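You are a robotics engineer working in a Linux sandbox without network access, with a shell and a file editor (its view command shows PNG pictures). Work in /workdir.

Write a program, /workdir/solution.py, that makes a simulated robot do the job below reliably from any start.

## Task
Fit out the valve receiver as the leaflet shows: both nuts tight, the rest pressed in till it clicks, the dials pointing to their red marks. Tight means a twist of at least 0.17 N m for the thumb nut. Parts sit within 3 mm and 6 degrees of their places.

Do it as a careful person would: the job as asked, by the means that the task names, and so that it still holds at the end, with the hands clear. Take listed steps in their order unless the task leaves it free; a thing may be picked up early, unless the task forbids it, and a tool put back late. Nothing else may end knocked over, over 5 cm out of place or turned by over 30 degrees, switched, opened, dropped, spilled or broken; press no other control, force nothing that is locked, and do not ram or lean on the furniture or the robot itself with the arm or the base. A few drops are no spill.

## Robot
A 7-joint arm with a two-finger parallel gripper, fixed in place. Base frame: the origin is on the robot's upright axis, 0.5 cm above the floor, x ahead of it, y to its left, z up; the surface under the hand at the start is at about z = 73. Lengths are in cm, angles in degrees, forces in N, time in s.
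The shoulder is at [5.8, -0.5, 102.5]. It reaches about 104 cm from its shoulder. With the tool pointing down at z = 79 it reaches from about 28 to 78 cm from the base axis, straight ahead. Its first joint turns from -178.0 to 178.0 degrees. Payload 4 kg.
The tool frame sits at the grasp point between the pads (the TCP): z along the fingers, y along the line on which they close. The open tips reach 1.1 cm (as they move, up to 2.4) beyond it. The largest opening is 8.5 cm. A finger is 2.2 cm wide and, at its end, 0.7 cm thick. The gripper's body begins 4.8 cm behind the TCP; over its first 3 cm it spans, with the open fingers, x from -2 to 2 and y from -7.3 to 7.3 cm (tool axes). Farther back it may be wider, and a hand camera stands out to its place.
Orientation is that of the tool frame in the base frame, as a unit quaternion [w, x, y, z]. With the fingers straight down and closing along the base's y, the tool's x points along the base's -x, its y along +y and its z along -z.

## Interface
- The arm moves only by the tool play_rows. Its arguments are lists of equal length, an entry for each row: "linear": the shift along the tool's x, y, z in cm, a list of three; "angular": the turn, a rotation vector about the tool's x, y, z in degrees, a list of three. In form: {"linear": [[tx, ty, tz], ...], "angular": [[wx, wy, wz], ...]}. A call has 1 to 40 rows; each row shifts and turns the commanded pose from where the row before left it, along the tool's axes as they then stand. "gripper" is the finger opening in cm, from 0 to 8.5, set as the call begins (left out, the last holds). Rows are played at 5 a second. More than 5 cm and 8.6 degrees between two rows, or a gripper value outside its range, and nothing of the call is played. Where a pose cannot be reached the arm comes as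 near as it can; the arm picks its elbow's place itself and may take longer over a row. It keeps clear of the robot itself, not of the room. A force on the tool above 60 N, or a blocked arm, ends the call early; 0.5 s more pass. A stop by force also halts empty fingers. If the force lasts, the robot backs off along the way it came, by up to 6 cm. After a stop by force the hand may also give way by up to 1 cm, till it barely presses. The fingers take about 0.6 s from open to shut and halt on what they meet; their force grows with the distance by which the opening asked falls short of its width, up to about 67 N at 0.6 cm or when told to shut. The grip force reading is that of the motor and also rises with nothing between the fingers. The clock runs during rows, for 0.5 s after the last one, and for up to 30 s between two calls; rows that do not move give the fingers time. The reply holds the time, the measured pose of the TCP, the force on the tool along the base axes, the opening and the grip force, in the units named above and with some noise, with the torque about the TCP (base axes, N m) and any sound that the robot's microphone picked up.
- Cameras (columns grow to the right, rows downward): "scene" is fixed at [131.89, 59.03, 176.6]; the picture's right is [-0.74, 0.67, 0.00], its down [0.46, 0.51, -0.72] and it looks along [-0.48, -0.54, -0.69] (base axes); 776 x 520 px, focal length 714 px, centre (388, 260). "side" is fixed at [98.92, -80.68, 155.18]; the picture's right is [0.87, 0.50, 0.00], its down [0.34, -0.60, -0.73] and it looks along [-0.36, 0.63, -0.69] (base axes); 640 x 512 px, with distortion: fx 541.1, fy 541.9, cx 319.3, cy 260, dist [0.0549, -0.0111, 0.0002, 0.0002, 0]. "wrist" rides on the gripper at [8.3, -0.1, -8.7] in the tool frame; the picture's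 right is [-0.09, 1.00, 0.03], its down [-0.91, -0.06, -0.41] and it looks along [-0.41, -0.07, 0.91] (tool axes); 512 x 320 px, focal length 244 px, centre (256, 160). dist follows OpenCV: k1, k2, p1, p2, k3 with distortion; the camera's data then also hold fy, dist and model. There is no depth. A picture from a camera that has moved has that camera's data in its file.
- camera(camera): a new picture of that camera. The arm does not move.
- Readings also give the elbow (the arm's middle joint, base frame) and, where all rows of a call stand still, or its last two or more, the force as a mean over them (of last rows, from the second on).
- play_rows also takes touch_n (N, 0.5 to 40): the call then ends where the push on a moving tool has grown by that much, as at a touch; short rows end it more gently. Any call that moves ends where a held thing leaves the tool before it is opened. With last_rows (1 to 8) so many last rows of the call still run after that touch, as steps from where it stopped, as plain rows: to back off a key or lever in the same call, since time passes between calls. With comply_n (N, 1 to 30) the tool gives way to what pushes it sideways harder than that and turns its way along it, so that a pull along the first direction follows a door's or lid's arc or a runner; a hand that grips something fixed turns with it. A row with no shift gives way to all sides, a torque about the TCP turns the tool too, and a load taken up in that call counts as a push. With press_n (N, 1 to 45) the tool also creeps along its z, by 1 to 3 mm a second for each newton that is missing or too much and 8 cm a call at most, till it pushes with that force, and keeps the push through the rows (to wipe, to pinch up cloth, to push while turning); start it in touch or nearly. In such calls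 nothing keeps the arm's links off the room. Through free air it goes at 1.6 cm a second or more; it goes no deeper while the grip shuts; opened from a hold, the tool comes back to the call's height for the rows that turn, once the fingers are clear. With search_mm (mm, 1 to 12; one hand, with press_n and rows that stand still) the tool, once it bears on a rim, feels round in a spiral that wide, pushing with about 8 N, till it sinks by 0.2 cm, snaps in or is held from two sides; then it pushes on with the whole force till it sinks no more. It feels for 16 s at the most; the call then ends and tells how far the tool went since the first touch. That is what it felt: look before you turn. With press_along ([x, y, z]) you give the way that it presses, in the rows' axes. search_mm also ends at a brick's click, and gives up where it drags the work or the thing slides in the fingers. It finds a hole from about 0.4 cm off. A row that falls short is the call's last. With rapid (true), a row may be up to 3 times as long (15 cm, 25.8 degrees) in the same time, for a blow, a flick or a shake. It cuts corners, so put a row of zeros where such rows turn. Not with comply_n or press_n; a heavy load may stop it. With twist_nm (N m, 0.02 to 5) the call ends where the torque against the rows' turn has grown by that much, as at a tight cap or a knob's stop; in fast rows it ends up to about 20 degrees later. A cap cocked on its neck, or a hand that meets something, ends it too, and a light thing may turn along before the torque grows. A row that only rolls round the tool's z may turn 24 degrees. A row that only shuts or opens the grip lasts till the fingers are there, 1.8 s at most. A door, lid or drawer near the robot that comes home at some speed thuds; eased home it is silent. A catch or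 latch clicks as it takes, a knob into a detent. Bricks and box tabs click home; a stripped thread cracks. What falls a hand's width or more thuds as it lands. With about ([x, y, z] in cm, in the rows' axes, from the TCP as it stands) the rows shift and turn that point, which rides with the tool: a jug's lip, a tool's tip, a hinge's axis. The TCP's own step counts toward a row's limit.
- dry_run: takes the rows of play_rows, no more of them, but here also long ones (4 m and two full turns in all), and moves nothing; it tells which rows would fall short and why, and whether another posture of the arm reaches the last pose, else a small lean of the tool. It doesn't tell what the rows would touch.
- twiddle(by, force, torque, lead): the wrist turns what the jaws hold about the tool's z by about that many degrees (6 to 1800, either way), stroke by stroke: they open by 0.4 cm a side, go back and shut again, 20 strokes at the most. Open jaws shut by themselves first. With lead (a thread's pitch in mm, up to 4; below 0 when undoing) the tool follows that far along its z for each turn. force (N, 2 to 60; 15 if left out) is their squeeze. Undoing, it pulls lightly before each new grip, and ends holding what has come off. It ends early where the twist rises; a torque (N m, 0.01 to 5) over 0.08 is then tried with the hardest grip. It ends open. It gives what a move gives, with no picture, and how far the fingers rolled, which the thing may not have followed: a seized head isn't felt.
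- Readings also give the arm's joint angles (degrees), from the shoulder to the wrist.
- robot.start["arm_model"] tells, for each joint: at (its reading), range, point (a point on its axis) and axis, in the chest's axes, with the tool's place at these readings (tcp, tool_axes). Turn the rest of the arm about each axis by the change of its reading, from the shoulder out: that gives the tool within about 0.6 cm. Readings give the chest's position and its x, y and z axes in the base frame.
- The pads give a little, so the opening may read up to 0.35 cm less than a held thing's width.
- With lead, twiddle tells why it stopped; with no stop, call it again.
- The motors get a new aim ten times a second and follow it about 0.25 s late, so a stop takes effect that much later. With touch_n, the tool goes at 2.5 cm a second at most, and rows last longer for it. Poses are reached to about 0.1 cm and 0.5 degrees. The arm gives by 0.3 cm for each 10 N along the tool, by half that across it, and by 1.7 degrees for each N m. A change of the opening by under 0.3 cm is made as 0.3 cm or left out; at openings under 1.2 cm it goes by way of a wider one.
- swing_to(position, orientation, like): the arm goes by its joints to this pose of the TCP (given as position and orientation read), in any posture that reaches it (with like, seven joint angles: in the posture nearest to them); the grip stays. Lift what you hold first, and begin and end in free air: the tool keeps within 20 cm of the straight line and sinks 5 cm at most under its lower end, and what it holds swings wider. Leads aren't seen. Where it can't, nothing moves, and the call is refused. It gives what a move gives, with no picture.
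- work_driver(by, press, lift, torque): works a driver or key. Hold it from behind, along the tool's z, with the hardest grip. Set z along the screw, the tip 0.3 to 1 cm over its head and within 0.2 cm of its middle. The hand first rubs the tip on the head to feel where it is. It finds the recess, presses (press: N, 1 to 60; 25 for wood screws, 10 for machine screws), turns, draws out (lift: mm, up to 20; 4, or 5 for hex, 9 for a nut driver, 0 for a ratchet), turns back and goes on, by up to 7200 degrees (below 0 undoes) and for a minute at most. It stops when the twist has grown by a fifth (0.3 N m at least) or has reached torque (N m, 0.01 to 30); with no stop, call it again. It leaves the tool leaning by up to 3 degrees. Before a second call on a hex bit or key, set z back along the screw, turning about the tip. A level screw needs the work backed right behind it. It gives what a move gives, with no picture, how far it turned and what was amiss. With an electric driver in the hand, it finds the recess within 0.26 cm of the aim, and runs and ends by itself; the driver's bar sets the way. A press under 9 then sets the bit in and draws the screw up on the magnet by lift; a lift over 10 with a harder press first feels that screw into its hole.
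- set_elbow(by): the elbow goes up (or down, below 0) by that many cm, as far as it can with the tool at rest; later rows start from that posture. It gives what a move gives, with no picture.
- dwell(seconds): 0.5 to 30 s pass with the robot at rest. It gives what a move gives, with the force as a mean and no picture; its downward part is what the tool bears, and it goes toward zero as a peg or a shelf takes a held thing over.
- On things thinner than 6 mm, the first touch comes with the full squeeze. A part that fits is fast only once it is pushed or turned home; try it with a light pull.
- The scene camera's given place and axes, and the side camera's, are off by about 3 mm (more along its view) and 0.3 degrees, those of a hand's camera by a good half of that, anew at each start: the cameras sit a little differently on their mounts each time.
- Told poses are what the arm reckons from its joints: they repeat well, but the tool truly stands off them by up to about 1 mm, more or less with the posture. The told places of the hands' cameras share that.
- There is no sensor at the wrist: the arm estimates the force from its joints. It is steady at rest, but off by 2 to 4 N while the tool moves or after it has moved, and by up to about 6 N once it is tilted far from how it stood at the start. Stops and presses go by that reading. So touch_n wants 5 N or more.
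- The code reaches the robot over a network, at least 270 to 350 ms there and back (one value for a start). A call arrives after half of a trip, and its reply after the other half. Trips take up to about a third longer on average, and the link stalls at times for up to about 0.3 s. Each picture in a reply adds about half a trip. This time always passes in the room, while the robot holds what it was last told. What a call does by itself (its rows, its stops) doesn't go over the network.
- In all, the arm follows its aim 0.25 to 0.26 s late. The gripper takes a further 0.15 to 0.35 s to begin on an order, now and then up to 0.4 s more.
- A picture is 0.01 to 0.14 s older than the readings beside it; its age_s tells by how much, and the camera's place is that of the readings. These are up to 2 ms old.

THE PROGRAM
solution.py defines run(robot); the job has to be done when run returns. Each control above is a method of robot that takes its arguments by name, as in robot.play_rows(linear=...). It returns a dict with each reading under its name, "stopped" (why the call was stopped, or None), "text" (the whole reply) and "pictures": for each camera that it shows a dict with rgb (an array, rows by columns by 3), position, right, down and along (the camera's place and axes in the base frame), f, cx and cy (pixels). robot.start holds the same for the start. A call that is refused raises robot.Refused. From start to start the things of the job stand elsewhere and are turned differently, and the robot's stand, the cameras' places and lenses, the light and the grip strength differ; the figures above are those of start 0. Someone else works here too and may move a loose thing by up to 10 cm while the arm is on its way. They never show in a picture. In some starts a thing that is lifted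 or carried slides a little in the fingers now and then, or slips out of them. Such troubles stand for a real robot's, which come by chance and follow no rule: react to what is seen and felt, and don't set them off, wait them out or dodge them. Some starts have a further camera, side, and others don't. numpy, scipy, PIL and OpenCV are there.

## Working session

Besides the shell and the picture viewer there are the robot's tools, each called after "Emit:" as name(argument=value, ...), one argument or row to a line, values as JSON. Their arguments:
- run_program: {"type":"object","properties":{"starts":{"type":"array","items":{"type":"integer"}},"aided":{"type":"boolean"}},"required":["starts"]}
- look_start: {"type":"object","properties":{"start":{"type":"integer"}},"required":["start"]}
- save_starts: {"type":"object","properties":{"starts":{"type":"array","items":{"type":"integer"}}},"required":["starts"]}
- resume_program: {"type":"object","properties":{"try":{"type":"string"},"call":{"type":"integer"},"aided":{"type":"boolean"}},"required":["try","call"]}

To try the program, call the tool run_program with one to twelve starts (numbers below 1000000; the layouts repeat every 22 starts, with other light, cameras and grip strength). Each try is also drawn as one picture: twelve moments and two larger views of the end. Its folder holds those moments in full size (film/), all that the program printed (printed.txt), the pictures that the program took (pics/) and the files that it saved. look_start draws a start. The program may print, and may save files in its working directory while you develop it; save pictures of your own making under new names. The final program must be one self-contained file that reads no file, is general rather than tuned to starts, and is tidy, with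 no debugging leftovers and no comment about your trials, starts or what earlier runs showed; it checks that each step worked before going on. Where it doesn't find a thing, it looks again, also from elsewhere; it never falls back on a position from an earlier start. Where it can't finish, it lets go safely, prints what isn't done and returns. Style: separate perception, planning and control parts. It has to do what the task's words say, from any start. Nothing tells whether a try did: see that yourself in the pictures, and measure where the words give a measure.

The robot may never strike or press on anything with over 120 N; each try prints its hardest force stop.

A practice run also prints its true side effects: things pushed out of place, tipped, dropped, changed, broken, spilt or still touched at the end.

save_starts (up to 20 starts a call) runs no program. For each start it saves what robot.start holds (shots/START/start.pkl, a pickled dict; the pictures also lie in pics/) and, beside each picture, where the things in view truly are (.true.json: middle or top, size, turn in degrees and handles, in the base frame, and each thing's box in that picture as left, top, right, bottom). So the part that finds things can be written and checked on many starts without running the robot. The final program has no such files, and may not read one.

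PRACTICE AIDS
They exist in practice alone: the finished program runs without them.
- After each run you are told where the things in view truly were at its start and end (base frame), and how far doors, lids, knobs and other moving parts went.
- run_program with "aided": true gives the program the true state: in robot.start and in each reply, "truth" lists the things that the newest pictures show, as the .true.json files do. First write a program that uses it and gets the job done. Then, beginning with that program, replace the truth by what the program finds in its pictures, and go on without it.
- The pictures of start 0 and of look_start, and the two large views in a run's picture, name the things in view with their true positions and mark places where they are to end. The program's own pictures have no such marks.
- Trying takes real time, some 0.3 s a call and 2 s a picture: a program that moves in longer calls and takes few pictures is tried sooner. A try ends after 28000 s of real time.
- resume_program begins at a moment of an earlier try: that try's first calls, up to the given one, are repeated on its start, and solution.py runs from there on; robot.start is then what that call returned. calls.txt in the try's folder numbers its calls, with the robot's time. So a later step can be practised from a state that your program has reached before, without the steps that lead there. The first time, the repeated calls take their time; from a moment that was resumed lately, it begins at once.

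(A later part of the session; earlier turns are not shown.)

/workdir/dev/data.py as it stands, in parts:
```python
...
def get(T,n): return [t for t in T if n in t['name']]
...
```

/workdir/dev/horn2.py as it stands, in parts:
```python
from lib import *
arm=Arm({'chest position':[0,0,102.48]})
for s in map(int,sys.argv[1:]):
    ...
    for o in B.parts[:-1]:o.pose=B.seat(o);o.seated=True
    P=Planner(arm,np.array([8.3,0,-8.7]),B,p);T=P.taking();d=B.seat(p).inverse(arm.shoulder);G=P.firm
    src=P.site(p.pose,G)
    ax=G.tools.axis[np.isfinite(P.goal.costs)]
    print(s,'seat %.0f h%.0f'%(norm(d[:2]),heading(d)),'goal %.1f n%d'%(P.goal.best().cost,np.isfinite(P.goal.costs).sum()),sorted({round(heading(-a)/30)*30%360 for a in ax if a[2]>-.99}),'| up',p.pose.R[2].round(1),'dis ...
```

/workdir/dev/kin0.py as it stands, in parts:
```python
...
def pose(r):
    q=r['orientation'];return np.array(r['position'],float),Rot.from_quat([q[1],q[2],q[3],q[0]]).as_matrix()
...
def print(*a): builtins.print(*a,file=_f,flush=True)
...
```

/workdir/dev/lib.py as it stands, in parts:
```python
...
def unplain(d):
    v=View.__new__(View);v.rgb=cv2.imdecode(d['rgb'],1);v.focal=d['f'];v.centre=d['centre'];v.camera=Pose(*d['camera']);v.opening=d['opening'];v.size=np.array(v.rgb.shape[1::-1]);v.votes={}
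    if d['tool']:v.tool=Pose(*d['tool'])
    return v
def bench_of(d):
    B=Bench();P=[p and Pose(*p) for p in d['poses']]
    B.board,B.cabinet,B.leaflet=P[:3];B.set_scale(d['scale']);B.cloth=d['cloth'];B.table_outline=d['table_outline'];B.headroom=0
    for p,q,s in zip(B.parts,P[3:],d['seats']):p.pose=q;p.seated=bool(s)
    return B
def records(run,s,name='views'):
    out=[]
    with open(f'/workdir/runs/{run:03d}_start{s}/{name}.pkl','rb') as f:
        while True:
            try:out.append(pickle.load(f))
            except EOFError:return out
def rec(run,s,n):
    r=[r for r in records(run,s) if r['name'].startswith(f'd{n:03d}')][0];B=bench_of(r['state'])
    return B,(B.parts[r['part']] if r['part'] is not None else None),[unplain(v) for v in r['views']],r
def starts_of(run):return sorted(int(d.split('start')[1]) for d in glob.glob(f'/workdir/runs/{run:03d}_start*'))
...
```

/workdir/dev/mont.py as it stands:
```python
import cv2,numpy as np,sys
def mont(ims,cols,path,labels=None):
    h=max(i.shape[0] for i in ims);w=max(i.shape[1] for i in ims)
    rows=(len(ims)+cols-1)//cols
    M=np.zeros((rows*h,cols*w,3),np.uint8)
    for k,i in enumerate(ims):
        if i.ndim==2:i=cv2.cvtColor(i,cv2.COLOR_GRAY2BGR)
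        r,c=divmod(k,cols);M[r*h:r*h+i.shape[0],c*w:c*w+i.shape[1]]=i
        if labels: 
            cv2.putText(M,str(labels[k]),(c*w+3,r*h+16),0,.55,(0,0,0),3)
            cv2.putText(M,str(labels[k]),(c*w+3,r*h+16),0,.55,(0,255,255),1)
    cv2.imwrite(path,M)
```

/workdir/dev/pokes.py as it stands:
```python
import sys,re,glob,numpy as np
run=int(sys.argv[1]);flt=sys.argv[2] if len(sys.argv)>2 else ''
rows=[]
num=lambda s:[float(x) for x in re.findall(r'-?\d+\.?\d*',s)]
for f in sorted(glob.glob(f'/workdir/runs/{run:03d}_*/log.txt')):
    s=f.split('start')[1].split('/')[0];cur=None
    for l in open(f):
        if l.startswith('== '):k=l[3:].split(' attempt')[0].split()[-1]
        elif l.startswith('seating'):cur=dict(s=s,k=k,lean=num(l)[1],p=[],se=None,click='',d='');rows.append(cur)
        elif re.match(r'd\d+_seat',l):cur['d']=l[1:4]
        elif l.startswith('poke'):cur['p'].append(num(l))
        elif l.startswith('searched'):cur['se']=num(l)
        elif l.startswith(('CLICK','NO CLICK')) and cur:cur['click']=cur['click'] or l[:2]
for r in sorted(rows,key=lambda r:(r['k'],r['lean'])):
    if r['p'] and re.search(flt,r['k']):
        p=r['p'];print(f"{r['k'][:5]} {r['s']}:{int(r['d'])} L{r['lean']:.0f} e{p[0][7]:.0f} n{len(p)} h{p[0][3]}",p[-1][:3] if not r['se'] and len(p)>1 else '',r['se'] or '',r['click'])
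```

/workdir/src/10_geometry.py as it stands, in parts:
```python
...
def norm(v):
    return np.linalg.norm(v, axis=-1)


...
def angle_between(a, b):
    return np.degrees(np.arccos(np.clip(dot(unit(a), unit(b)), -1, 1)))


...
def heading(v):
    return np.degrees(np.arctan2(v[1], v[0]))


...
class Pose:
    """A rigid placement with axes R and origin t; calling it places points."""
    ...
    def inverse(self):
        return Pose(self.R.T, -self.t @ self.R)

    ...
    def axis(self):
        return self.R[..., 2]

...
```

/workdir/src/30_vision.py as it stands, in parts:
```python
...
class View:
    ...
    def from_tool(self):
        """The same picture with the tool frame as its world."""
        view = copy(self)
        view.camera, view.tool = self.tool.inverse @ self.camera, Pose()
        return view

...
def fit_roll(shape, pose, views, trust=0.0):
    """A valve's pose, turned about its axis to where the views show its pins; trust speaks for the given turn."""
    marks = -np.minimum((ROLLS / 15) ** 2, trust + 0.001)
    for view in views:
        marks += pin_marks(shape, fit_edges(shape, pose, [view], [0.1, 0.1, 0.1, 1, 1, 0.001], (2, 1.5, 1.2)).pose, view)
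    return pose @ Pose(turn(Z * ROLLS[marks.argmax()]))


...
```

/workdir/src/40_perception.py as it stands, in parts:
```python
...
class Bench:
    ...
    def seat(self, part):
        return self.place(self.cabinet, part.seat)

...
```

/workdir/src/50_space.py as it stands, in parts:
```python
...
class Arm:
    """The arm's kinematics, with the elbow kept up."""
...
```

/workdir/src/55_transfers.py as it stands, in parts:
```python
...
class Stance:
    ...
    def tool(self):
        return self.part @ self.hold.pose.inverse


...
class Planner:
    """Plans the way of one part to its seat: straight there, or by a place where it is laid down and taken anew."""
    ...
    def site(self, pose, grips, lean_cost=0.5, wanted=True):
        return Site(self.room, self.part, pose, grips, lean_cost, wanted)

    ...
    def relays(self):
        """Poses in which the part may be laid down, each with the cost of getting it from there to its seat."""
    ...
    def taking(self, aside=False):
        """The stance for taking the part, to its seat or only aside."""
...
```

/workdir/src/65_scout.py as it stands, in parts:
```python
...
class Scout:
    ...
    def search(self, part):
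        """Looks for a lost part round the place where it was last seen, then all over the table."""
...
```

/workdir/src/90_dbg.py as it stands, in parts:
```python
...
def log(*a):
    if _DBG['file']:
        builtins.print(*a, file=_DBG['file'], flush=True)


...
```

```bash
cd /workdir/dev && cat > why.py <<'E'
from lib import *
from collections import defaultdict
for a in sys.argv[1:]:
    run,s,n=map(int,a.replace(':','_').split('_'))
    B,p,V,r=rec(run,s,n);arm=Arm({'chest position':r['state']['shoulder']-6*X})
    P=Planner(arm,np.array([8.3,0,-8.7]),B,p);G=P.firm;src=P.site(p.pose,G)
    d=B.seat(p).inverse(arm.shoulder)
    print('==',a,p.kind.name,'seat %.0f h%.0f'%(norm(d[:2]),heading(d)),'src dist %.0f'%norm((p.middle-arm.shoulder)[:2]),'up',p.pose.R[2],'on board',B.board.inverse(p.middle).round(1),'cab',B.cabinet.inverse(p.middle).round(1),'relay %.1f'%P.relays[0][0])
    for name,S in(('goal',P.goal),('src',src)):
        g=defaultdict(dict)
        for i in np.flatnonzero(np.isfinite(S.all_costs)):
            ax=S.pose.R.T@S.tools.R[i][:,2];lean=round(angle_between(ax,-Z));h=round(heading(-ax)/30)*30%360 if lean%180 else 0
            g[lean][h]=min(g[lean].get(h,99),S.all_costs[i]+G.costs[i%len(G.costs)])
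        print(name,' | '.join(f'L{k}: '+','.join(f'{h}({c:.1f})' for h,c in sorted(v.items())) for k,v in sorted(g.items())))
    T=P.taking();print('plan',getattr(T,'note','direct'),T.cost)
E
python why.py 10_0:49 10_0:39 10_0:40; cd ..; python dev/brief.py 10_14 'dial' | cut -c1-250;  python dev/brief.py 10_29 'condenser' | cut -c1-250; python dev/brief.py 10_0 'valve' | cut -c1-300; python dev/brief.py 10_2 'condenser' | cut -c1-250
```

```text
== 10_0:49 condenser seat 72 h173 src dist 60 up [-0.  1.  0.] on board [25.2 -8.   0.8] cab [-10.3  23.5  -4.9] relay inf
goal L12: 180(0.2) | L24: 180(0.3) | L35: 180(1.0) | L45: 180(1.6) | L55: 180(1.5) | L65: 180(3.1)
src L65: 90(1.2) | L78: 90(0.9) | L90: 90(0.6) | L105: 90(1.0) | L120: 90(1.3) | L140: 90(2.5)
plan anyhow 1.687301569861142
== 10_0:39 condenser seat 67 h173 src dist 72 up [ 0.  1. -0.] on board [-34.   -3.1   0.7] cab [-11.6 -36.   -5.2] relay 2.6
goal L0: 0(0.1) | L12: 90(0.2),180(0.2),270(0.2) | L24: 90(0.4),180(0.3),270(0.4) | L35: 90(0.7),180(1.3),270(1.1) | L45: 90(1.4),180(1.4) | L55: 90(1.9),180(1.5) | L65: 90(2.4),180(2.8)
src 
plan anyhow 6.730722257941269
== 10_0:40 condenser seat 67 h173 src dist 72 up [ 0.  1. -0.] on board [-34.   -3.1   0.7] cab [-11.6 -36.   -5.2] relay 2.6
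goal L0: 0(0.1) | L12: 90(0.2),180(0.2),270(0.2) | L24: 90(0.4),180(0.3),270(0.4) | L35: 90(0.7),180(1.3),270(1.1) | L45: 90(1.4),180(1.4) | L55: 90(1.9),180(1.5) | L65: 90(2.4),180(2.8)
src 
plan anyhow 6.469940916772746
dial#1 c470 t1091: d049 q0.95; direct 0.1/0; S0.1/3; P1; CLICK40; d054
dial#2 c503 t1155: !dial error -0.5;
dial#3 c521 t1186: !dial error -2.0;
dial#1 c528 t1196: d058 q1.24; direct 0.2/12; S0.2/13; WANTED; TROUBLE it slipped out of the fingers;
dial#2 c547 t1236: d061s q0.68; d062 q1.01; anyhow 2.0/0; L0.0 anyhow;
dial#3 c575 t1319: d065 q0.89; anyhow 1.8/0; L0.0 anyhow;
dial#4 c600 t1398: d068 q0.92; anyhow 2.0/0; SLID; L0.1 anyhow;
dial#5 c621 t1454: d071 q0.95; d072 q1.02; TROUBLE there is no way to take it;
dial#8 c639 t1498: d073 q0.80; TROUBLE there is no way to take it;
dial#11 c647 t1529: d074 q0.97; TROUBLE there is no way to take it;
dial#14 c655 t1561: d075 q1.05; TROUBLE there is no way to take it;
condenser#1 c428 t1013: d034 q0.91; TROUBLE there is no way to take it;
condenser#1 c435 t1029: d035 q0.75; relay 4.8/15; L0.1;
condenser#2 c458 t1084: d038 q0.90; direct 2.6/55; S1.5/33; P4(h0.02 [-0.2 0. 0.]); CLICK40; d044
condenser#4 c499 t1176: d045 q0.77; !rake [2. 0. 0.]; TROUBLE there is no way to take it;
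condenser#7 c516 t1226: d046 q0.79; !rake [-1.88 0.68 0.]; TROUBLE there is no way to take it;
condenser#10 c533 t1271: d047 q0.81; !rake [2. 0. 0.]; TROUBLE there is no way to take it;
condenser#13 c548 t1313: d048 q0.80; !rake [-2. 0. 0.]; TROUBLE there is no way to take it;
gold valve#1 c1509 t3304: d146 q0.89; relay 5.0/35; L0.1;
gold valve#2 c1536 t3379: d149 q0.83; direct 1.3/50; S0.7/34; REFUSED; P25(h-0.09 [-0.15 0.08 0.]); se[-0.43 0.69 0.54]; CLICK20; CAB(0.4 -0.8 -0.0 -0.2 s0.54); d155
red valve#1 c1626 t3602: d156 q0.64; relay 3.1/2; L0.0; REFUSED;
red valve#2 c1655 t3687: d159 q0.91; direct 1.7/51; S1.1/33; P4(h-0.30 [0.08 -0.05 0.]); CLICK20; d165
silver valve#1 c1698 t3779: CAB(-0.4 -0.5 -0.0 0.0 s0.42); d166 q0.78; makeshift 5.5/14; L0.4;
silver valve#2 c1725 t3849: d169 lost; d170s q0.43; d171 q0.11; d172 lost; TROUBLE it is not where it seemed to be;
silver valve#3 c1767 t3934: d173s q0.73; d174 lost; d175s q0.90; d176 q0.88; makeshift 5.2/60; L0.9;
silver valve#4 c1818 t4067: d179 q0.09; d180 q0.38; d181 q0.37; TROUBLE it is not where it seemed to be;
silver valve#5 c1854 t4137: d182 lost; d183s lost; d184s lost; !aim failed True; d185s q0.45; d186 q0.82; TROUBLE there is no way to take it;
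silver valve#8 c1979 t4392: d187 q0.87; TROUBLE there is no way to take it;
silver valve#11 c1989 t4421: d188 q0.86; TROUBLE there is no way to take it;
silver valve#14 c1999 t4452: d189 q0.88; TROUBLE there is no way to take it;
condenser#1 c661 t1352: d031 q0.36; direct 0.5/7; TROUBLE it has moved;
condenser#2 c673 t1387: d033 q0.82; makeshift 5.7/14; TROUBLE the fingers did not get hold of it;
condenser#3 c689 t1424: d035 q0.81; makeshift 5.8/28; L0.3;
condenser#1 c712 t1489: d038 q0.82; direct 2.9/45; S2.5/48; REFUSED; P4(h0.01 [-0.2 0. 0.]); CLICK30; d044
condenser#4 c753 t1575: CAB(0.0 0.4 -0.1 -0.5 s0.38); d045 q0.88; direct 2.7/45; S2.1/47; TROUBLE it slipped out of the fingers;
condenser#5 c772 t1628: d048s q0.86; d049 q0.75; relay 4.0/0; L0.0; WANTED;
condenser#6 c797 t1694: d052s q0.87; d053 q0.91; direct 4.2/12; S5.0/77; TROUBLE it slipped out of the fingers;
condenser#7 c823 t1752: d056s q0.53; CAB(0.1 -0.6 0.0 0.4 s0.38); d057 q0.86; anyhow 2.4/14; L0.0 anyhow;
condenser#8 c846 t1806: d060 q0.64; makeshift 7.7/28; L1.8;
condenser#9 c866 t1853: d063 q0.87; relay 3.9/0; L0.0;
condenser#10 c889 t1910: d066 q0.60; direct 2.9/55; SLID; S2.2/40; P1; no[-0.13 -0.16 -0.69]; d072
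condenser#11 c928 t1999: d073 q0.80; direct 0.1/0; S0.8/1; WANTED; TROUBLE it slipped out of the fingers;
condenser#12 c943 t2035: d076s q1.00; d077 q0.94; direct 2.8/45; TROUBLE it slipped out of the fingers;
condenser#13 c961 t2072: d079s lost; d080s lost; d081s lost; TROUBLE it is nowhere to be seen;
```

```bash
cd /workdir
for s in 0 1 2 3 4 6 13 14 15 16 29 31; do awk -v s=$s '/^== /{a=$0} /^plan/{p=$0} /^width/{w=$0} /^   \. /{prev=last; last=$0} /slipped out/{print s, substr(a,1,50), "|", p, "|", w; print "      ", substr(last,1,230)}' runs/010_start$s/log.txt; done; for s in 0 1 2 3 4 6 13 14 15 16 29 31; do awk -v s=$s '/^== /{a=$2" "$3} /SLID/{l=$0; getline; print s, l; print "        ", $0}' runs/010_start$s/log.txt | sed 's/  */ /g' | cut -c1-150; done
```

```text
0 == green coil attempt 1 call 1396 t 3041 cpu 113 w | plan direct 2.7 lean 55.0 [-0.75 -0.    1.44] 7.2 green coil | width 5.33 for 5.4 arrived True
          . 1422 3106.7 swing {} p [69.75, 14.59, 86.41] F [-1.1, -1.6, -1.1] T [0.29, 0.0, 0.0] g 0.0 53.6 q [12, 46, 1, 74, -5, 46, 60] 
2 == condenser attempt 4 call 753 t 1575 cpu 48 wall | plan direct 2.7 lean 45.0 [-0.75 -0.    2.04] 4.6 condenser | width 2.72 for 2.8 arrived True
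          . 772 1628.3 swing {} p [68.74, -7.14, 89.08] F [1.5, -0.1, -0.3] T [-0.07, 0.31, 0.03] g 0.0 37.8 q [-25, 58, 3, 57, -46, 82, -66] {'stopped': 'the held thing left the tool'}
2 == condenser attempt 6 call 797 t 1694 cpu 53 wall | plan direct 4.2 lean 12.0 [-0.4  -0.    2.29] 4.6 condenser | width 2.72 for 2.8 arrived True
          . 823 1752.4 play_ {'n': 19, 'd': [-17.57, 0.74, 4.02], 'touch_n': 12} p [68.28, -8.15, 90.88] F [3.0, 1.4, 0.6] T [-0.18, 0.34, 0.17] g 0.0 37.4 q [-36, 69, -2, 60, -69, 93, 129] {'stopped': 'stopped in row 15: the held thing 
2 == condenser attempt 11 call 928 t 1999 cpu 70 wal | plan direct 0.1 lean 0.0 [0.   0.   1.55] 3.2 condenser | width 1.36 for 1.4 arrived True
          . 943 2035.0 swing {} p [68.98, -7.02, 88.17] F [1.9, 0.7, -1.1] T [-0.11, 0.31, -0.05] g 0.0 40.7 q [-7, 53, -1, 54, 1, 74, 74] {'stopped': 'the held thing left the tool', 'WANTED': array([ -5.,  53.,  -0.,  51.,   1.,  77., 1
2 == condenser attempt 12 call 943 t 2035 cpu 74 wal | plan direct 2.8 lean 45.0 [-0.75 -0.    2.04] 4.6 condenser | width 2.75 for 2.8 arrived True
          . 961 2071.9 play_ {'n': 7, 'd': [2.12, 0.02, -2.12], 'touch_n': 25} p [67.82, -13.89, 85.38] F [0.5, 3.2, -1.2] T [-0.27, 0.15, -0.25] g 0.0 41.8 q [-31, 72, 0, 34, -40, 97, 121] {'stopped': 'stopped in row 7: the held thing l
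14 == dial attempt 1 call 528 t 1196 cpu 57 wall 2027 | plan direct 0.2 lean 12.0 [0.   0.   1.51] 4.3 dial | width 2.6 for 2.5 arrived True
          . 547 1236.3 swing {} p [58.86, 32.15, 89.93] F [-1.6, 2.5, 0.5] T [-0.32, -0.29, 0.06] g 0.0 67.8 q [36, 46, 0, 66, 11, 65, -73] {'stopped': 'the held thing left the tool', 'WANTED': array([ 50.,  40.,   0.,  73.,  15.,  67., 
29 == orange coil attempt 1 call 753 t 1740 cpu 79 wa | plan direct 2.7 lean 37.0 [-0.75 -0.    1.66] 5.9 orange coil | width 4.05 for 4.1 arrived True
          . 831 1917.7 play_ {'n': 3, 'd': [-4.57, -0.17, -3.88]} p [39.92, 12.3, 90.91] F [1.1, -1.4, 1.7] T [-0.13, -0.1, -0.03] g 0.0 25.4 q [-10, 41, -2, 98, -33, 82, -26] {'stopped': 'stopped in row 3: the held thing left the tool'}
0 hold q 0.16 [ 0.02 0. -0.01] [ 0.37 -7.37 0.14] other 0.38 [ 0.14 0.02 -0.4 ] [-0.84 4.82 3.09] SLID
 d014_seat_thumbnut q 0.40 true-est [-0.06 0.04 -0.51] tilt 6/6 yaw 165.0/-123
0 hold q 0.13 [ 0.02 -0.12 0.01] [-0.5 -1.02 1.19] other 0.43 [-0.45 0.08 0.63] [ -2.31 -48.28 19.64] SLID
 d048_lifted_condenser q 0.53 true-est [-0.12 0.15 -0. ] tilt 90/137 yaw 157.0/163
0 hold q 0.25 [ 0.03 -0.01 0.05] [ 1.63 -7.94 1.01] other 0.87 [0.2 0. 0.22] [ -0.06 -12.94 -0.05] SLID
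 d192_lifted_horn q 0.41 true-est [-0.43 0.09 -0.07] tilt 102/102 yaw 79.0/170
1 hold q 0.38 [-0.01 -0.03 -0.01] [-0.64 -0.08 -0.44] other 0.59 [ 0.1 -0.01 0.06] [-0.57 11.47 -0.09] SLID
 d038_seat_condenser q 0.62 true-est [-0.38 0.02 0.12] tilt 1/10 yaw 83.0/-97
1 hold q 0.24 [ 0.2 -0.12 0.11] [-1.09 -4.53 0.91] other 0.88 [ 0.16 -0.18 0.41] [-3.54 2.33 9.36] SLID
 d053_lifted_condenser q 0.84 true-est [-0.02 0.03 0.23] tilt 88/93 yaw 124.0/123
1 hold q 0.07 [0.02 0.02 0. ] [0.46 3.53 0.46] other 0.44 [ 0.06 -0.04 0.17] [ 18.02 -2. -15.31] SLID
 d111_seat_pilotlight q 0.39 true-est [-0.02 -0.03 0.13] tilt 6/6 yaw -79.0/-34
1 hold q 0.27 [0.05 0. 0.03] [0.45 3.05 0.47] other 0.56 [-1.04 -0.14 1.9 ] [ 1. 5.25 -2.58] SLID
 d137_seat_pilotlight q 0.55 true-est [-0.69 -0.17 2.07] tilt 4/7 yaw -123.0/31
1 hold q 0.26 [ 0.01 0. -0.01] [ 0.23 -0.11 0.24] other 0.54 [-0.84 -0.11 1.79] [ 6.3 21.2 -2.79] SLID
 d255_seat_pilotlight q 0.48 true-est [-0.51 0.69 1.86] tilt 1/22 yaw 11.0/-157
1 hold q 0.22 [0.04 0.01 0.02] [0.29 1.17 0.13] other 0.51 [ 0.02 -0.03 0. ] [-0.09 13. -0.03] SLID
 d259_seat_pilotlight q 0.53 true-est [0.16 0.89 2.34] tilt 38/14 yaw -21.0/167
1 hold q 0.26 [0.03 0.01 0. ] [ 0.46 -0.75 0.46] other 0.64 [-0.96 -0.12 2.03] [11. 7.36 -7.49] SLID
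 d272_seat_pilotlight q 0.56 true-est [-0.54 -0.6 2.17] tilt 3/6 yaw -178.0/74
2 hold q 0.32 [ 0.01 -0.02 0.01] [ 0.24 -1.31 0.16] other 0.61 [-0.71 -0.07 1.25] [-3.97 5.19 -2.16] SLID
 d068_lifted_condenser q 0.63 true-est [-0.34 0.36 1.21] tilt 90/95 yaw 31.0/-151
2 hold q -0.19 [-0.03 0.05 -0.05] [-0.83 1.1 -0.61] other 0.50 [ 1.01 -0.4 -0.47] [-1.51 0.99 10. ] SLID
 d148_lifted_orangecoil q 0.06 true-est [ 0.18 -0.01 -0.63] tilt 91/90 yaw 176.0/177
3 hold q 0.06 [ 0.01 -0.04 0.01] [ 0.49 -0.66 -1.58] other 0.61 [-0.68 0.04 0.83] [ -9.94 -13.4 -20.85] SLID
 d038_lifted_condenser q 0.62 true-est [0.38 0.23 1.16] tilt 90/75 yaw -43.0/-41
6 hold q 0.26 [ 0.17 -0.06 0.08] [-0.72 0.26 0.14] other 0.53 [-0.04 -0.02 0.84] [ 0.34 -2.18 -0.07] SLID
 d102_seat_redvalve q 0.24 true-est [-0.11 0.06 0.32] tilt 1/1 yaw -70.0/46
13 hold q 0.16 [0.03 0.03 0.05] [ 0.34 4.71 -0.43] other 0.41 [-0.12 0.03 -0. ] [ 0.09 12.38 -0.36] SLID
 d042_lifted_condenser q 0.25 true-est [-0.05 0.01 -0.07] tilt 90/102 yaw 29.0/29
14 hold q 0.19 [0.13 0.08 0.08] [ 1.71 -0.32 2.72] other 0.41 [0.46 0.39 1.05] [-14.89 -7.11 -24.12] SLID
 d070_lifted_dial q 0.43 true-est [ 0.15 -0.45 1.31] tilt 119/113 yaw -106.0/-94
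16 hold q 0.30 [-0.01 0. -0.02] [-1.17 1.74 1.15] other 0.71 [-0. 0.01 0.02] [-0.68 -0.11 1.36] SLID
 d336_lifted_horn q 0.45 true-est [-0.02 -0.27 0.05] tilt 101/101 yaw 32.0/-173
29 hold q 0.45 [ 0.05 -0.01 0.04] [0.06 1.95 1.53] other 0.75 [-0.22 0.01 0.41] [0.55 1.31 1.73] SLID
 d154_lifted_horn q 0.07 true-est [ 0.04 -0.06 0.24] tilt 101/101 yaw -104.0/52
29 hold q 0.37 [ 0.01 0.01 -0.02] [-0.97 0.32 1.18] other 0.85 [-0.26 -0.01 0.36] [-0.37 -0.71 1.74] SLID
 d160_lifted_horn q 0.06 true-est [0.25 0.05 0.42] tilt 102/101 yaw -44.0/112
29 hold q 0.15 [ 0.06 -0. 0.04] [ 0.08 2.46 -1.76] other 0.42 [-0.09 -0.01 0.2 ] [-0.4 0.44 -1.32] SLID
 d179_lifted_horn q 0.12 true-est [-0.08 0.11 -0.06] tilt 101/101 yaw -151.0/-127
```

```bash
cd /workdir && cat dev/slides.py; python dev/slides.py 10 2>&1 | cut -c1-200 | head -70
```

```text
import sys;sys.path.insert(0,'dev')
from lib import *
run=int(sys.argv[1])
for s in starts_of(run):
    if not os.path.exists(f'runs/{run:03d}_start{s}/views.pkl'):continue
    ref=None;out=[]
    for r in records(run,s):
        tag=r['name'].split('_')[1]
        if tag not in('lifted','seat') or not r['truth']:continue
        key={'orangecoil':'orange','greencoil':'green','pilotlight':'pilot','thumbnut':'nut'}.get(r['name'].split('_')[2],r['name'].split('_')[2].replace('valve',' valve'))
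        tool=Pose(*r['views'][0]['tool']);ts=[t for t in r['truth'] if key in t['name']]
        if not ts:continue
        t=min(ts,key=lambda t:norm(t['centre']-tool.t));c=tool.inverse(np.array(t['centre']))
        if tag=='seat' and norm(c-ref)>.22:out.append(f"{r['name']} {(c-ref).round(1)}")
        ref=c
    print(s,out)
0 []
1 ['d259_seat_pilotlight [ 0.  -0.1 -0.4]', 'd276_seat_pilotlight [-0.  -0.1 -0.3]']
2 ['d159_seat_greencoil [-0.  -0.1  0.3]']
3 []
4 ['d050_seat_condenser [ 0.2 -0.   0. ]', 'd059_seat_condenser [ 0.2 -0.  -0. ]', 'd109_seat_goldvalve [ 0.2 -0.2  0. ]']
6 ['d101_seat_redvalve [-0.1  0.   0.4]', 'd106_seat_redvalve [-0.3  0.  -3.2]', 'd109_seat_redvalve [-0.2 -0.2  0. ]', 'd144_seat_silvervalve [ 0.2 -0.1 -0. ]', 'd150_seat_silvervalve [-0.2  0.1 -0.1
13 []
14 ['d022_seat_thumbnut [-0.2  0.2 -0. ]']
15 []
16 ['d150_seat_silvervalve [ 0.1  0.2 -0.1]']
29 ['d132_seat_horn [-0.3  0.3  0. ]']
31 ['d080_seat_orangecoil [0.2 0.1 0.2]']
```

```bash
cd /workdir
python dev/pokes.py 10 'light|horn' | awk '!/light 1:/ || ++n%3==0' | cut -c1-120; grep -E '^d[0-9]+_(noclick|done|stuck)_pilot' runs/010_start1/log.txt | sed 's/  */ /g' | cut -c1-90 | head -30
```

```text
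horn 13:122 L1 e59 n1 h-0.69   CL
horn 31:121 L1 e56 n1 h-1.04   CL
horn 0:197 L12 e49 n1 h-0.96   CL
horn 14:122 L12 e74 n4 h0.21 [-0.23, 0.0, 0.0]  CL
horn 3:124 L12 e50 n1 h-0.79   CL
horn 2:186 L15 e50 n1 h-0.38   CL
horn 29:130 L15 e47 n25 h0.35  [0.02, -0.42, 0.92] 
horn 29:133 L15 e49 n7 h-0.2 [0.33, 0.0, 0.0]  NO
horn 1:326 L25 e42 n1 h-0.79   CL
horn 6:182 L27 e42 n2 h0.6 [-0.15, 0.0, 0.0]  CL
horn 4:152 L33 e32 n1 h-0.97   CL
light 6:72 L3 e58 n2 h-0.3 [0.12, 0.0, 0.0]  CL
light 14:80 L23 e35 n1 h-0.79   CL
light 3:81 L31 e26 n1 h-0.79   CL
light 1:97 L32 e25 n25 h0.01  [0.38, -0.16, 0.7] 
light 1:174 L34 e25 n25 h-0.01  [0.58, 0.04, 0.69] 
light 1:225 L34 e24 n25 h0.07  [0.41, -0.3, 0.23] NO
light 15:91 L34 e26 n2 h0.18 [-0.15, 0.0, 0.0]  CL
light 4:87 L34 e26 n1 h-0.38   CL
light 1:132 L35 e28 n25 h0.08  [-0.72, 0.28, 0.76] 
light 1:213 L35 e26 n25 h-0.04  [-0.45, -0.09, 0.71] 
light 13:74 L36 e26 n25 h0.09  [0.01, -0.1, 0.29] CL
light 1:103 L37 e22 n25 h-0.11  [-0.29, 0.58, 0.67] 
light 1:210 L37 e26 n25 h-0.07  [0.04, -0.1, 0.68] 
light 1:139 L39 e85 n1 h-1.15   NO
light 1:274 L39 e85 n1 h-1.17   NO
light 29:76 L43 e14 n4 h-0.04 [-0.1, 0.0, 0.0]  CL
light 0:121 L44 e16 n1 h-0.49   CL
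light 1:109 L44 e83 n25 h-0.01  [0.05, 0.23, 0.74] 
light 1:195 L46 e81 n25 h-0.1  [0.02, 0.16, 0.65] 
light 31:72 L46 e15 n1 h-0.92   CL
light 2:143 L50 e72 n2 h0.23 [-0.12, 0.0, 0.0]  CL
light 1:152 L55 e8 n25 h0.2  [-0.44, 0.36, 0.84] 
light 16:73 L55 e6 n4 h0.07 [-0.1, -0.08, 0.0]  CL
light 1:155 L56 e9 n25 h0.21  [0.51, 0.29, 0.86] 
light 1:244 L64 e3 n19 h0.12 [0.38, 0.0, 0.0]  NO
d095_stuck_pilotlight q 0.12 true-est [ 0.02 -0.01 -0.02] tilt 2/0 yaw -8.0/-158
d098_stuck_pilotlight q -0.05 true-est [ 0.05 -0.13 -0.03] tilt 2/1 yaw -70.0/142
d101_stuck_pilotlight q -0.00 true-est [-0.08 -0.04 -0.04] tilt 1/0 yaw -179.0/34
d104_stuck_pilotlight q 0.06 true-est [0.03 0.05 0.03] tilt 1/0 yaw -1.0/-146
d110_stuck_pilotlight q 0.14 true-est [-0.04 0.06 -0.02] tilt 6/1 yaw -18.0/3
d114_stuck_pilotlight q 0.39 true-est [ 0.02 -0. 0.09] tilt 1/1 yaw -14.0/31
d117_stuck_pilotlight q 0.44 true-est [ 0.02 -0.09 0.18] tilt 1/1 yaw -30.0/15
d123_stuck_pilotlight q 0.09 true-est [ 0. -0.07 -0. ] tilt 1/0 yaw -44.0/15
d126_stuck_pilotlight q 0.03 true-est [ 0.01 -0.01 -0.04] tilt 1/0 yaw -105.0/-45
d127_noclick_pilotlight q 0.03 true-est [-0.09 -0.11 0. ] tilt 0/1 yaw -105.0/-45
d130_stuck_pilotlight q 0.01 true-est [-0.08 0.04 0.01] tilt 1/0 yaw 148.0/-152
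d133_stuck_pilotlight q 0.08 true-est [-0.09 -0.04 -0.02] tilt 1/0 yaw -92.0/-32
d140_noclick_pilotlight q 0.40 true-est [-0.52 -0.16 2.12] tilt 5/0 yaw -140.0/13
d143_noclick_pilotlight q 0.37 true-est [-0.24 0.4 2.13] tilt 6/1 yaw 145.0/-62
d146_noclick_pilotlight q 0.42 true-est [-0.25 -0.46 2.15] tilt 9/1 yaw -80.0/74
d153_stuck_pilotlight q 0.08 true-est [-0.03 0.01 -0.03] tilt 1/0 yaw 143.0/179
d156_stuck_pilotlight q 0.06 true-est [-0.06 -0.08 -0.03] tilt 3/1 yaw 143.0/179
d159_stuck_pilotlight q 0.08 true-est [-0.02 -0.08 -0.05] tilt 5/1 yaw 142.0/178
d162_noclick_pilotlight q 0.04 true-est [ 0.03 -0.36 0.13] tilt 22/1 yaw 143.0/178
d163_done_pilotlight q -0.28 true-est [13.63 3.14 -7.27] tilt 87/1 yaw -157.0/178
d175_stuck_pilotlight q 0.17 true-est [-0.02 -0.01 0.04] tilt 2/0 yaw -94.0/25
d178_stuck_pilotlight q 0.12 true-est [-0.06 -0.05 0.01] tilt 1/0 yaw -139.0/-20
d181_stuck_pilotlight q 0.08 true-est [-0.05 -0.09 -0.03] tilt 1/0 yaw 176.0/-65
d184_stuck_pilotlight q 0.03 true-est [0.02 0.02 0.02] tilt 1/0 yaw 55.0/175
d190_stuck_pilotlight q 0.28 true-est [-0.03 -0.03 0.06] tilt 1/1 yaw -121.0/9
d193_stuck_pilotlight q 0.21 true-est [ 0.03 -0.01 0.01] tilt 3/1 yaw 150.0/-80
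d196_stuck_pilotlight q 0.33 true-est [-0.02 -0.03 0.06] tilt 1/1 yaw -106.0/22
d199_stuck_pilotlight q 0.36 true-est [-0.03 -0.08 0.06] tilt 2/1 yaw -138.0/-9
d205_stuck_pilotlight q 0.19 true-est [-0.07 -0.06 -0.03] tilt 1/0 yaw 113.0/80
d208_stuck_pilotlight q 0.17 true-est [-0.03 -0.11 -0.01] tilt 1/0 yaw -159.0/169
```

```bash
cd /workdir && awk '/== pilot light attempt 1 /,/== pilot light attempt 3 /' runs/010_start1/log.txt | grep -v -E "^   \. [0-9]+ [0-9.]+ (swing|play_ \{'n': [0-9]+, 'd': \[[^]]*\]\})" | sed -E "s/ q \[.*\] */ /; s/play_ //; s/  +/ /g; s/'//g" | cut -c1-175 | sed -n 1,62p
```

```text
== pilot light attempt 1 call 939 t 2179 cpu 60 wall 3767
 . 942 2188.1 {n: 6, d: [-0.86, -0.32, 5.9], touch_n: 12} p [67.73, -21.78, 80.73] F [-1.0, 0.5, 2.9] T [-0.02, -0.14, 0.2] g 4.47 0.1 
 . 946 2197.5 {n: 6, d: [-3.16, 2.48, 4.41], touch_n: 12} p [63.2, -24.45, 81.16] F [-1.8, 1.5, 1.5] T [-0.13, -0.03, -0.11] g 4.47 0.0 
cabinet [0. 0. 0.08] [ 0.15 -0.24 -0.05] support 0.40
neighbour orange coil 1.24
refit 0.83 search 0.83 board z 74.96 support 0.54
tumbled 0.87
d087_inspect_pilotlight q 0.87 true-est [-0.03 -0.02 0.03] tilt 85/85 yaw 75.0/4
plan relay 5.3 lean 24.0 [-0.75 -0. 2.34] 2.05 pilot light
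 . 948 2202.8 {n: 2, d: [0.0, 0.0, 0.0], gripper: 2.05} p [63.25, -24.43, 81.14] F [-2.06, 1.92, 0.97] T [-0.21, -0.14, -0.15] g 2.07 0.1 
 . 951 2209.9 {n: 7, d: [-1.93, 1.52, 5.49], touch_n: 12} p [66.48, -21.01, 80.96] F [-1.7, 1.6, 1.5] T [-0.16, -0.04, -0.05] g 2.07 0.1 
hover shift [-0.03 0. 0. ]
d088_hover_pilotlight q 0.80 true-est [ 0. -0.02 0.03] tilt 85/84 yaw 75.0/-58
 . 953 2212.9 {n: 8, d: [-1.02, 0.07, 2.75], touch_n: 7} p [66.22, -20.42, 78.17] F [-1.0, 0.2, 1.8] T [0.0, -0.06, 0.12] g 2.07 0.0 
 . 954 2214.5 {n: 2, d: [0.0, 0.0, 0.0], gripper: 0.0} p [66.22, -20.44, 78.16] F [-1.04, 0.3, 1.76] T [0.0, -0.07, 0.11] g 1.47 50.7 
width 1.47 for 1.6 arrived True
 . 955 2216.7 {n: 7, d: [0.96, -0.79, -2.73], touch_n: 25} p [66.25, -20.45, 81.21] F [-1.9, 0.2, -1.4] T [0.1, -0.35, -0.07] g 1.47 50.7 
hold q 0.26 [ 0.02 -0. -0. ] [ 0.2 1.58 -0.46] other 0.27 [ 0.02 -0.02 -0.02] [ 1.64 1.76 -0.93] 
d089_lifted_pilotlight q 0.24 true-est [-0.07 0.05 0.14] tilt 86/86 yaw 89.0/-63
laying 0.1 [ 74.66 -22.4 74.91]
 . 959 2232.9 {n: 9, d: [-3.23, -0.05, 8.32], touch_n: 12} p [74.69, -20.73, 80.6] F [0.1, -0.1, 1.1] T [0.08, 0.12, 0.14] g 1.47 50.1 
 . 960 2235.3 {n: 8, d: [-1.14, 0.02, 2.86], touch_n: 7} p [74.73, -20.66, 77.5] F [1.2, 0.0, 1.9] T [0.11, 0.28, 0.17] g 1.47 50.7 
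 . 961 2237.0 {n: 2, d: [0.0, 0.0, 0.0], gripper: 3.4} p [74.73, -20.66, 77.52] F [1.07, 0.02, 1.83] T [0.08, 0.3, 0.19] g 3.45 0.0 
== pilot light attempt 2 call 962 t 2239 cpu 65 wall 3833
 . 965 2245.7 {n: 7, d: [-2.47, -0.25, 5.51], touch_n: 12} p [74.85, -17.78, 79.17] F [-0.2, 0.1, 1.0] T [0.1, 0.0, 0.13] g 3.45 0.1 
 . 969 2256.2 {n: 10, d: [3.28, -0.48, 8.39], touch_n: 12} p [74.48, -21.73, 80.46] F [-0.7, -0.2, 1.4] T [0.03, 0.08, 0.15] g 3.45 0.1 
cabinet unseen
refit 0.39 search 0.96 board z 74.97 support 0.50
d090_inspect_pilotlight q 0.96 true-est [-0.06 -0.07 0. ] tilt 87/89 yaw -3.0/179
plan direct 2.3 lean 54.0 [-0.75 -0. 1.84] 3.4 pilot light
 . 971 2258.6 {n: 2, d: [0.0, 0.0, 0.0], gripper: 3.4} p [74.5, -21.74, 80.5] F [-0.69, -0.23, 1.35] T [0.02, 0.07, 0.16] g 3.45 0.0 
 . 976 2272.2 {n: 9, d: [-7.25, 0.02, 5.29], touch_n: 12} p [75.18, -19.92, 79.62] F [2.1, -1.1, 0.9] T [0.28, 0.37, -0.02] g 3.45 0.0 
hover shift [ 0.03 -0.01 -0. ]
d091_hover_pilotlight q 0.79 true-est [-0.08 -0.07 0.01] tilt 87/89 yaw -3.0/179
 . 978 2275.2 {n: 8, d: [-2.38, -0.03, 1.7], touch_n: 7} p [75.16, -19.89, 76.7] F [1.3, -0.6, -0.5] T [0.07, 0.13, 0.08] g 3.45 0.1 
 . 979 2276.8 {n: 2, d: [0.0, 0.0, 0.0], gripper: 0.0} p [75.17, -19.88, 76.73] F [1.25, -0.57, -0.5] T [0.06, 0.1, 0.08] g 1.47 50.4 
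width 1.47 for 1.6 arrived True
 . 980 2279.0 {n: 7, d: [2.43, 0.02, -1.76], touch_n: 25} p [75.18, -19.85, 79.69] F [1.9, -1.0, -2.2] T [-0.07, 0.23, -0.09] g 1.47 50.7 
hold q 0.30 [-0.02 -0. 0.01] [ 1.15 -0.31 -0.81] other 0.31 [-0.03 -0.01 0.03] [ 0.96 0.89 -0.83] 
d092_lifted_pilotlight q 0.28 true-est [-0.02 -0.07 0.06] tilt 87/89 yaw -2.0/-180
seating 1.3 lean 34.0
 . 984 2293.3 {n: 13, d: [7.33, -0.31, 10.7], touch_n: 12} p [67.12, 9.01, 87.0] F [-2.4, 0.6, 2.6] T [-0.19, -0.31, 0.06] g 1.47 51.1 
hold q 0.12 [-0.02 -0.01 -0.01] [ 0.71 -2.12 -0.48] other 0.12 [-0.07 -0.01 0.06] [ 1.41 -1.83 0.57] 
d093_seat_pilotlight q 0.13 true-est [-0.08 -0.02 0.02] tilt 2/2 yaw -8.0/-157
cabinet [-0.05 0.04 -0.02] [-0.16 -0.1 -0.27] support 0.48
hold q 0.13 [-0.02 0.01 -0.01] [ 0.34 -3.15 -0.23] other 0.15 [-0.03 0.01 0.01] [ 1.23 -3.37 0.5 ] 
d094_seat_pilotlight q 0.14 true-est [ 0.02 -0.01 0.03] tilt 0/1 yaw -8.0/-158
cabinet unseen
 . 989 2300.4 {n: 16, d: [0.78, -0.04, 1.23], touch_n: 6} p [67.0, 8.98, 84.87] F [-2.7, 1.1, 2.9] T [-0.13, -0.22, 0.02] g 1.47 50.5 {stopped: stopped in row 11: the force on
poke [0. 0. 0.] h -0.09 [0.03 0.06 0.85] elev 29
d095_stuck_pilotlight q 0.12 true-est [ 0.02 -0.01 -0.02] tilt 2/0 yaw -8.0/-158
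 . 992 2305.4 {n: 15, d: [0.74, -0.03, 1.16], touch_n: 6} p [66.97, 9.19, 84.96] F [-2.5, 0.2, 2.6] T [-0.04, -0.21, 0.0] g 1.47 50.9 {stopped: stopped in row 10: the force on
poke [0.12 0. 0. ] h 0.00 [-0.02 -0.15 0.95] elev 29
 . 994 2310.0 {n: 17, d: [0.84, -0.05, 1.29], touch_n: 6} p [66.99, 9.22, 84.98] F [-3.0, 0.6, 3.8] T [-0.28, -0.34, -0.05] g 1.47 51.0 {stopped: stopped in row 11: the force 
poke [0.23 0. 0. ] h 0.02 [-0.03 -0.16 0.97] elev 29
 . 996 2315.2 {n: 17, d: [0.81, -0.02, 1.32], touch_n: 6} p [67.02, 9.01, 84.88] F [-2.4, 1.6, 3.1] T [-0.25, -0.07, 0.03] g 1.47 51.2 {stopped: stopped in row 13: the force o
poke [-0.1 0. 0. ] h -0.07 [0. 0.03 0.87] elev 29
 . 998 2319.2 {n: 15, d: [0.76, 0.02, 1.18], touch_n: 6} p [67.12, 9.15, 84.98] F [-2.4, 0.1, 3.0] T [-0.19, -0.26, -0.01] g 1.47 51.1 {stopped: stopped in row 8: the force on
poke [ 0.08 -0.08 0. ] h 0.02 [-0.12 -0.04 0.96] elev 29
 . 1000 2323.5 {n: 18, d: [0.73, -0.03, 1.4], touch_n: 6} p [66.96, 9.09, 84.95] F [-0.3, -2.3, 6.4] T [-0.05, -0.35, -0.14] g 1.47 50.7 {stopped: stopped in row 9: the force 
poke [0.08 0.08 0. ] h -0.00 [ 0.04 -0.07 0.94] elev 29
 . 1002 2328.1 {n: 17, d: [0.85, -0.08, 1.32], touch_n: 6} p [66.9, 9.4, 84.96] F [-2.6, 1.3, 1.6] T [-0.17, -0.29, -0.12] g 1.47 50.6 {stopped: stopped in row 10: the force o
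```

```bash
cd /workdir
cat > dev/clicks.py <<'E'
import sys,re,glob
run=int(sys.argv[1])
num=lambda s:[float(x) for x in re.findall(r'-?\d+\.?\d*',s)]
for f in sorted(glob.glob(f'/workdir/runs/{run:03d}_*/log.txt')):
    s=f.split('start')[1].split('/')[0];out=[];F=0;c=False
    for l in open(f):
        if l.startswith('== '):k=l[3:].split(' attempt')[0].split()[-1][:3]
        elif l.startswith('   .') and (m:=re.search(r' g (\S+) (\S+) q',l)):g=float(m[2])
        elif l.startswith('pressed'):F=num(l)[0]
        elif l.startswith('CLICK'):c=True
        elif l.startswith('eased'):
            if c:out.append(f'{k}{F:.0f}/{num(l)[2]:.1f}/g{g:.0f}')
            c=False;F=0
    print(s,' '.join(out))
E
python dev/clicks.py 10; cd dev; cat > vroll.py <<'E'
from lib import *
for s in starts_of(10):
    out=[];prev=''
    for r in records(10,s):
        n=r['name'];first_seat='seat' in n and 'lifted' in prev
        if 'valve' in n and first_seat and r['truth']:
            B=bench_of(r['state']);p=B.parts[r['part']];v=unplain(r['views'][0]);vl=unplain(last['views'][0])
            t=[t for t in r['truth'] if p.kind.name in t['name']]
            if t:
                err=lambda pose:(t[0]['yaw']-heading(pose.R[:,0])+45)%90-45
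                h=v.tool.inverse@p.pose
                f=[v.tool@fit_roll(p.shape,h,vs,0.2) for vs in([vl.from_tool()],[v.from_tool()],[vl.from_tool(),v.from_tool()])]
                up=Pose(*last['state']['poses'][3+r['part']]).axis[2]
                out.append(f"{n[1:4]} {'U' if up>.9 else 'L'} e{angle_between(p.pose.t-v.camera.t,Z)-90:.0f} {err(p.pose):.0f}>"+','.join('%.0f'%err(x) for x in f))
        prev=n;last=r
    print(s,' | '.join(out))
E
python vroll.py
```

```text
0 con12/0.1/g67 dia20/0.1/g67 dia12/0.2/g67 lig20/0.1/g66 coi40/0.5/g66 coi30/0.2/g67 val20/0.1/g65 val20/0.0/g67 hor12/0.0/g67
1 con40/-0.0/g51 con40/0.1/g51 dia40/0.1/g51 dia40/0.1/g51 coi40/0.1/g50 coi40/0.2/g50 val20/0.2/g50 val30/0.1/g50 val30/0.1/g51 hor40/0.2/g51
13 con30/0.1/g51 con20/0.1/g51 dia40/0.2/g51 dia40/-0.0/g51 lig20/-0.2/g51 coi40/-0.5/g50 coi30/0.2/g51 val30/-0.0/g51 val30/0.0/g51 val30/0.1/g51 hor45/-0.8/g51
14 con0/0.1/g85 con0/0.1/g84 dia40/0.2/g85 lig0/0.1/g84 coi40/0.1/g84 coi30/0.1/g85 val20/0.0/g85 val30/0.0/g85 val20/0.1/g85 hor45/-0.9/g85
15 con20/0.1/g95 con20/0.0/g95 dia30/0.2/g94 dia30/0.1/g95 lig12/0.2/g95 coi0/0.1/g95 coi30/0.0/g91 val30/0.2/g92 val20/0.1/g90 val20/0.2/g93
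16 con12/0.1/g40 con0/0.1/g40 dia30/0.2/g40 dia30/0.1/g40 lig12/0.1/g40 coi20/0.2/g40 coi40/-0.0/g40 val30/0.1/g39 val20/0.1/g39 val30/0.1/g40
2 con30/0.0/g52 dia30/0.3/g52 dia30/0.2/g52 lig0/0.2/g52 coi40/-0.3/g51 coi30/0.4/g52 val12/0.2/g52 val12/0.0/g52 val0/0.2/g51 hor12/0.2/g51
29 con40/-0.1/g32 dia40/0.3/g32 dia40/-0.0/g32 lig12/-0.1/g32 coi12/0.2/g32 coi0/0.1/g32 val12/0.0/g32 val30/0.0/g32 val0/0.2/g32
3 con12/0.1/g30 con12/0.1/g31 dia30/0.2/g31 dia40/-0.3/g30 lig0/0.2/g31 coi0/0.0/g31 coi12/0.3/g31 val12/0.1/g31 val0/0.2/g31 val0/0.2/g31 hor30/-0.2/g31
31 con40/0.1/g70 con40/0.1/g70 dia40/0.1/g70 dia40/0.2/g70 lig0/0.1/g70 coi45/0.1/g70 coi40/0.2/g70 val12/0.3/g70 val0/0.2/g68 val0/0.2/g70 hor0/0.1/g70
4 con20/-0.0/g33 con20/0.0/g33 dia12/0.0/g33 dia12/0.0/g33 lig12/0.1/g33 coi12/0.3/g34 coi20/0.1/g32 val45/-3.2/g33 val20/0.0/g33 val20/-0.0/g32 hor12/0.0/g33
6 con30/-0.1/g41 con30/0.0/g41 dia20/0.2/g41 dia30/-0.1/g41 lig12/0.2/g41 coi30/-0.9/g39 coi30/-0.7/g40 val12/-0.0/g41 val0/0.0/g41 val20/0.1/g41 hor30/-0.8/g40
0 152 L e35 -1>-2,-0,-0 | 162 L e36 0>-1,0,-2
1 298 L e37 0>0,0,0 | 308 L e35 -1>0,-1,0 | 315 L e25 -4>-4,-4,-4
2 165 L e40 -0>1,1,1 | 172 L e44 -0>2,-0,2 | 178 U e56 -1>-1,-1,-1
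3 099 L e13 2>1,2,1 | 109 L e36 3>2,3,2 | 116 U e62 -0>-0,-0,-0
4 109 L e38 -3>-3,-4,-4 | 116 L e40 1>1,2,2 | 123 U e61 -1>-1,-1,-1
6 094 L e16 2>2,2,2 | 101 U e53 -27>-27,-27,-27 | 119 L e35 -1>-1,-1,-1 | 126 U e51 7>7,7,7 | 141 U e60 14>14,14,14 | 156 U e33 -30>3,-29,-1 | 171 L e77 1>1,1,1
13 097 L e28 -2>-2,0,0 | 104 U e62 -1>-1,-1,-1 | 111 L e36 0>-1,0,-1
14 100 L e36 -1>-1,-1,-1 | 107 L e45 0>0,0,0 | 114 L e36 -1>-1,-1,-2
15 114 U e62 1>1,1,1 | 121 L e20 -4>-4,-3,-3 | 131 U e60 -37>-37,-37,-37 | 146 U e61 -44>-44,-44,-44 | 161 U e45 42>42,42,6 | 176 L e44 1>1,1,1
16 092 U e54 -5>-5,-5,-5 | 107 U e67 26>26,26,26 | 122 U e68 -25>-25,-25,-25 | 137 L e34 -1>-1,-2,1 | 147 L e25 -2>-2,-2,-2 | 157 U e53 -11>-11,-11,-11 | 172 U e53 44>44,44,-3 | 187 U e68 -41>-41,-41,-41 | 202 U e69 -7>-7,-7,-7 | 217 U e53 -42>-42,-42,-42 | 232 U e53 14>14,14,12 | 247 U e68 33>33,33,33 | 262 U e39 44>5,44,-1 | 277 L e27 2>2,2,1 | 292 L e37 -0>-0,-1,-1
29 102 L e5 -0>-0,-1,-2 | 112 L e37 -1>-2,-2,-2 | 122 L e36 1>1,1,1
31 093 U e60 -0>-0,-0,-0 | 103 L e34 2>3,2,3 | 113 L e44 -1>-1,0,0
```

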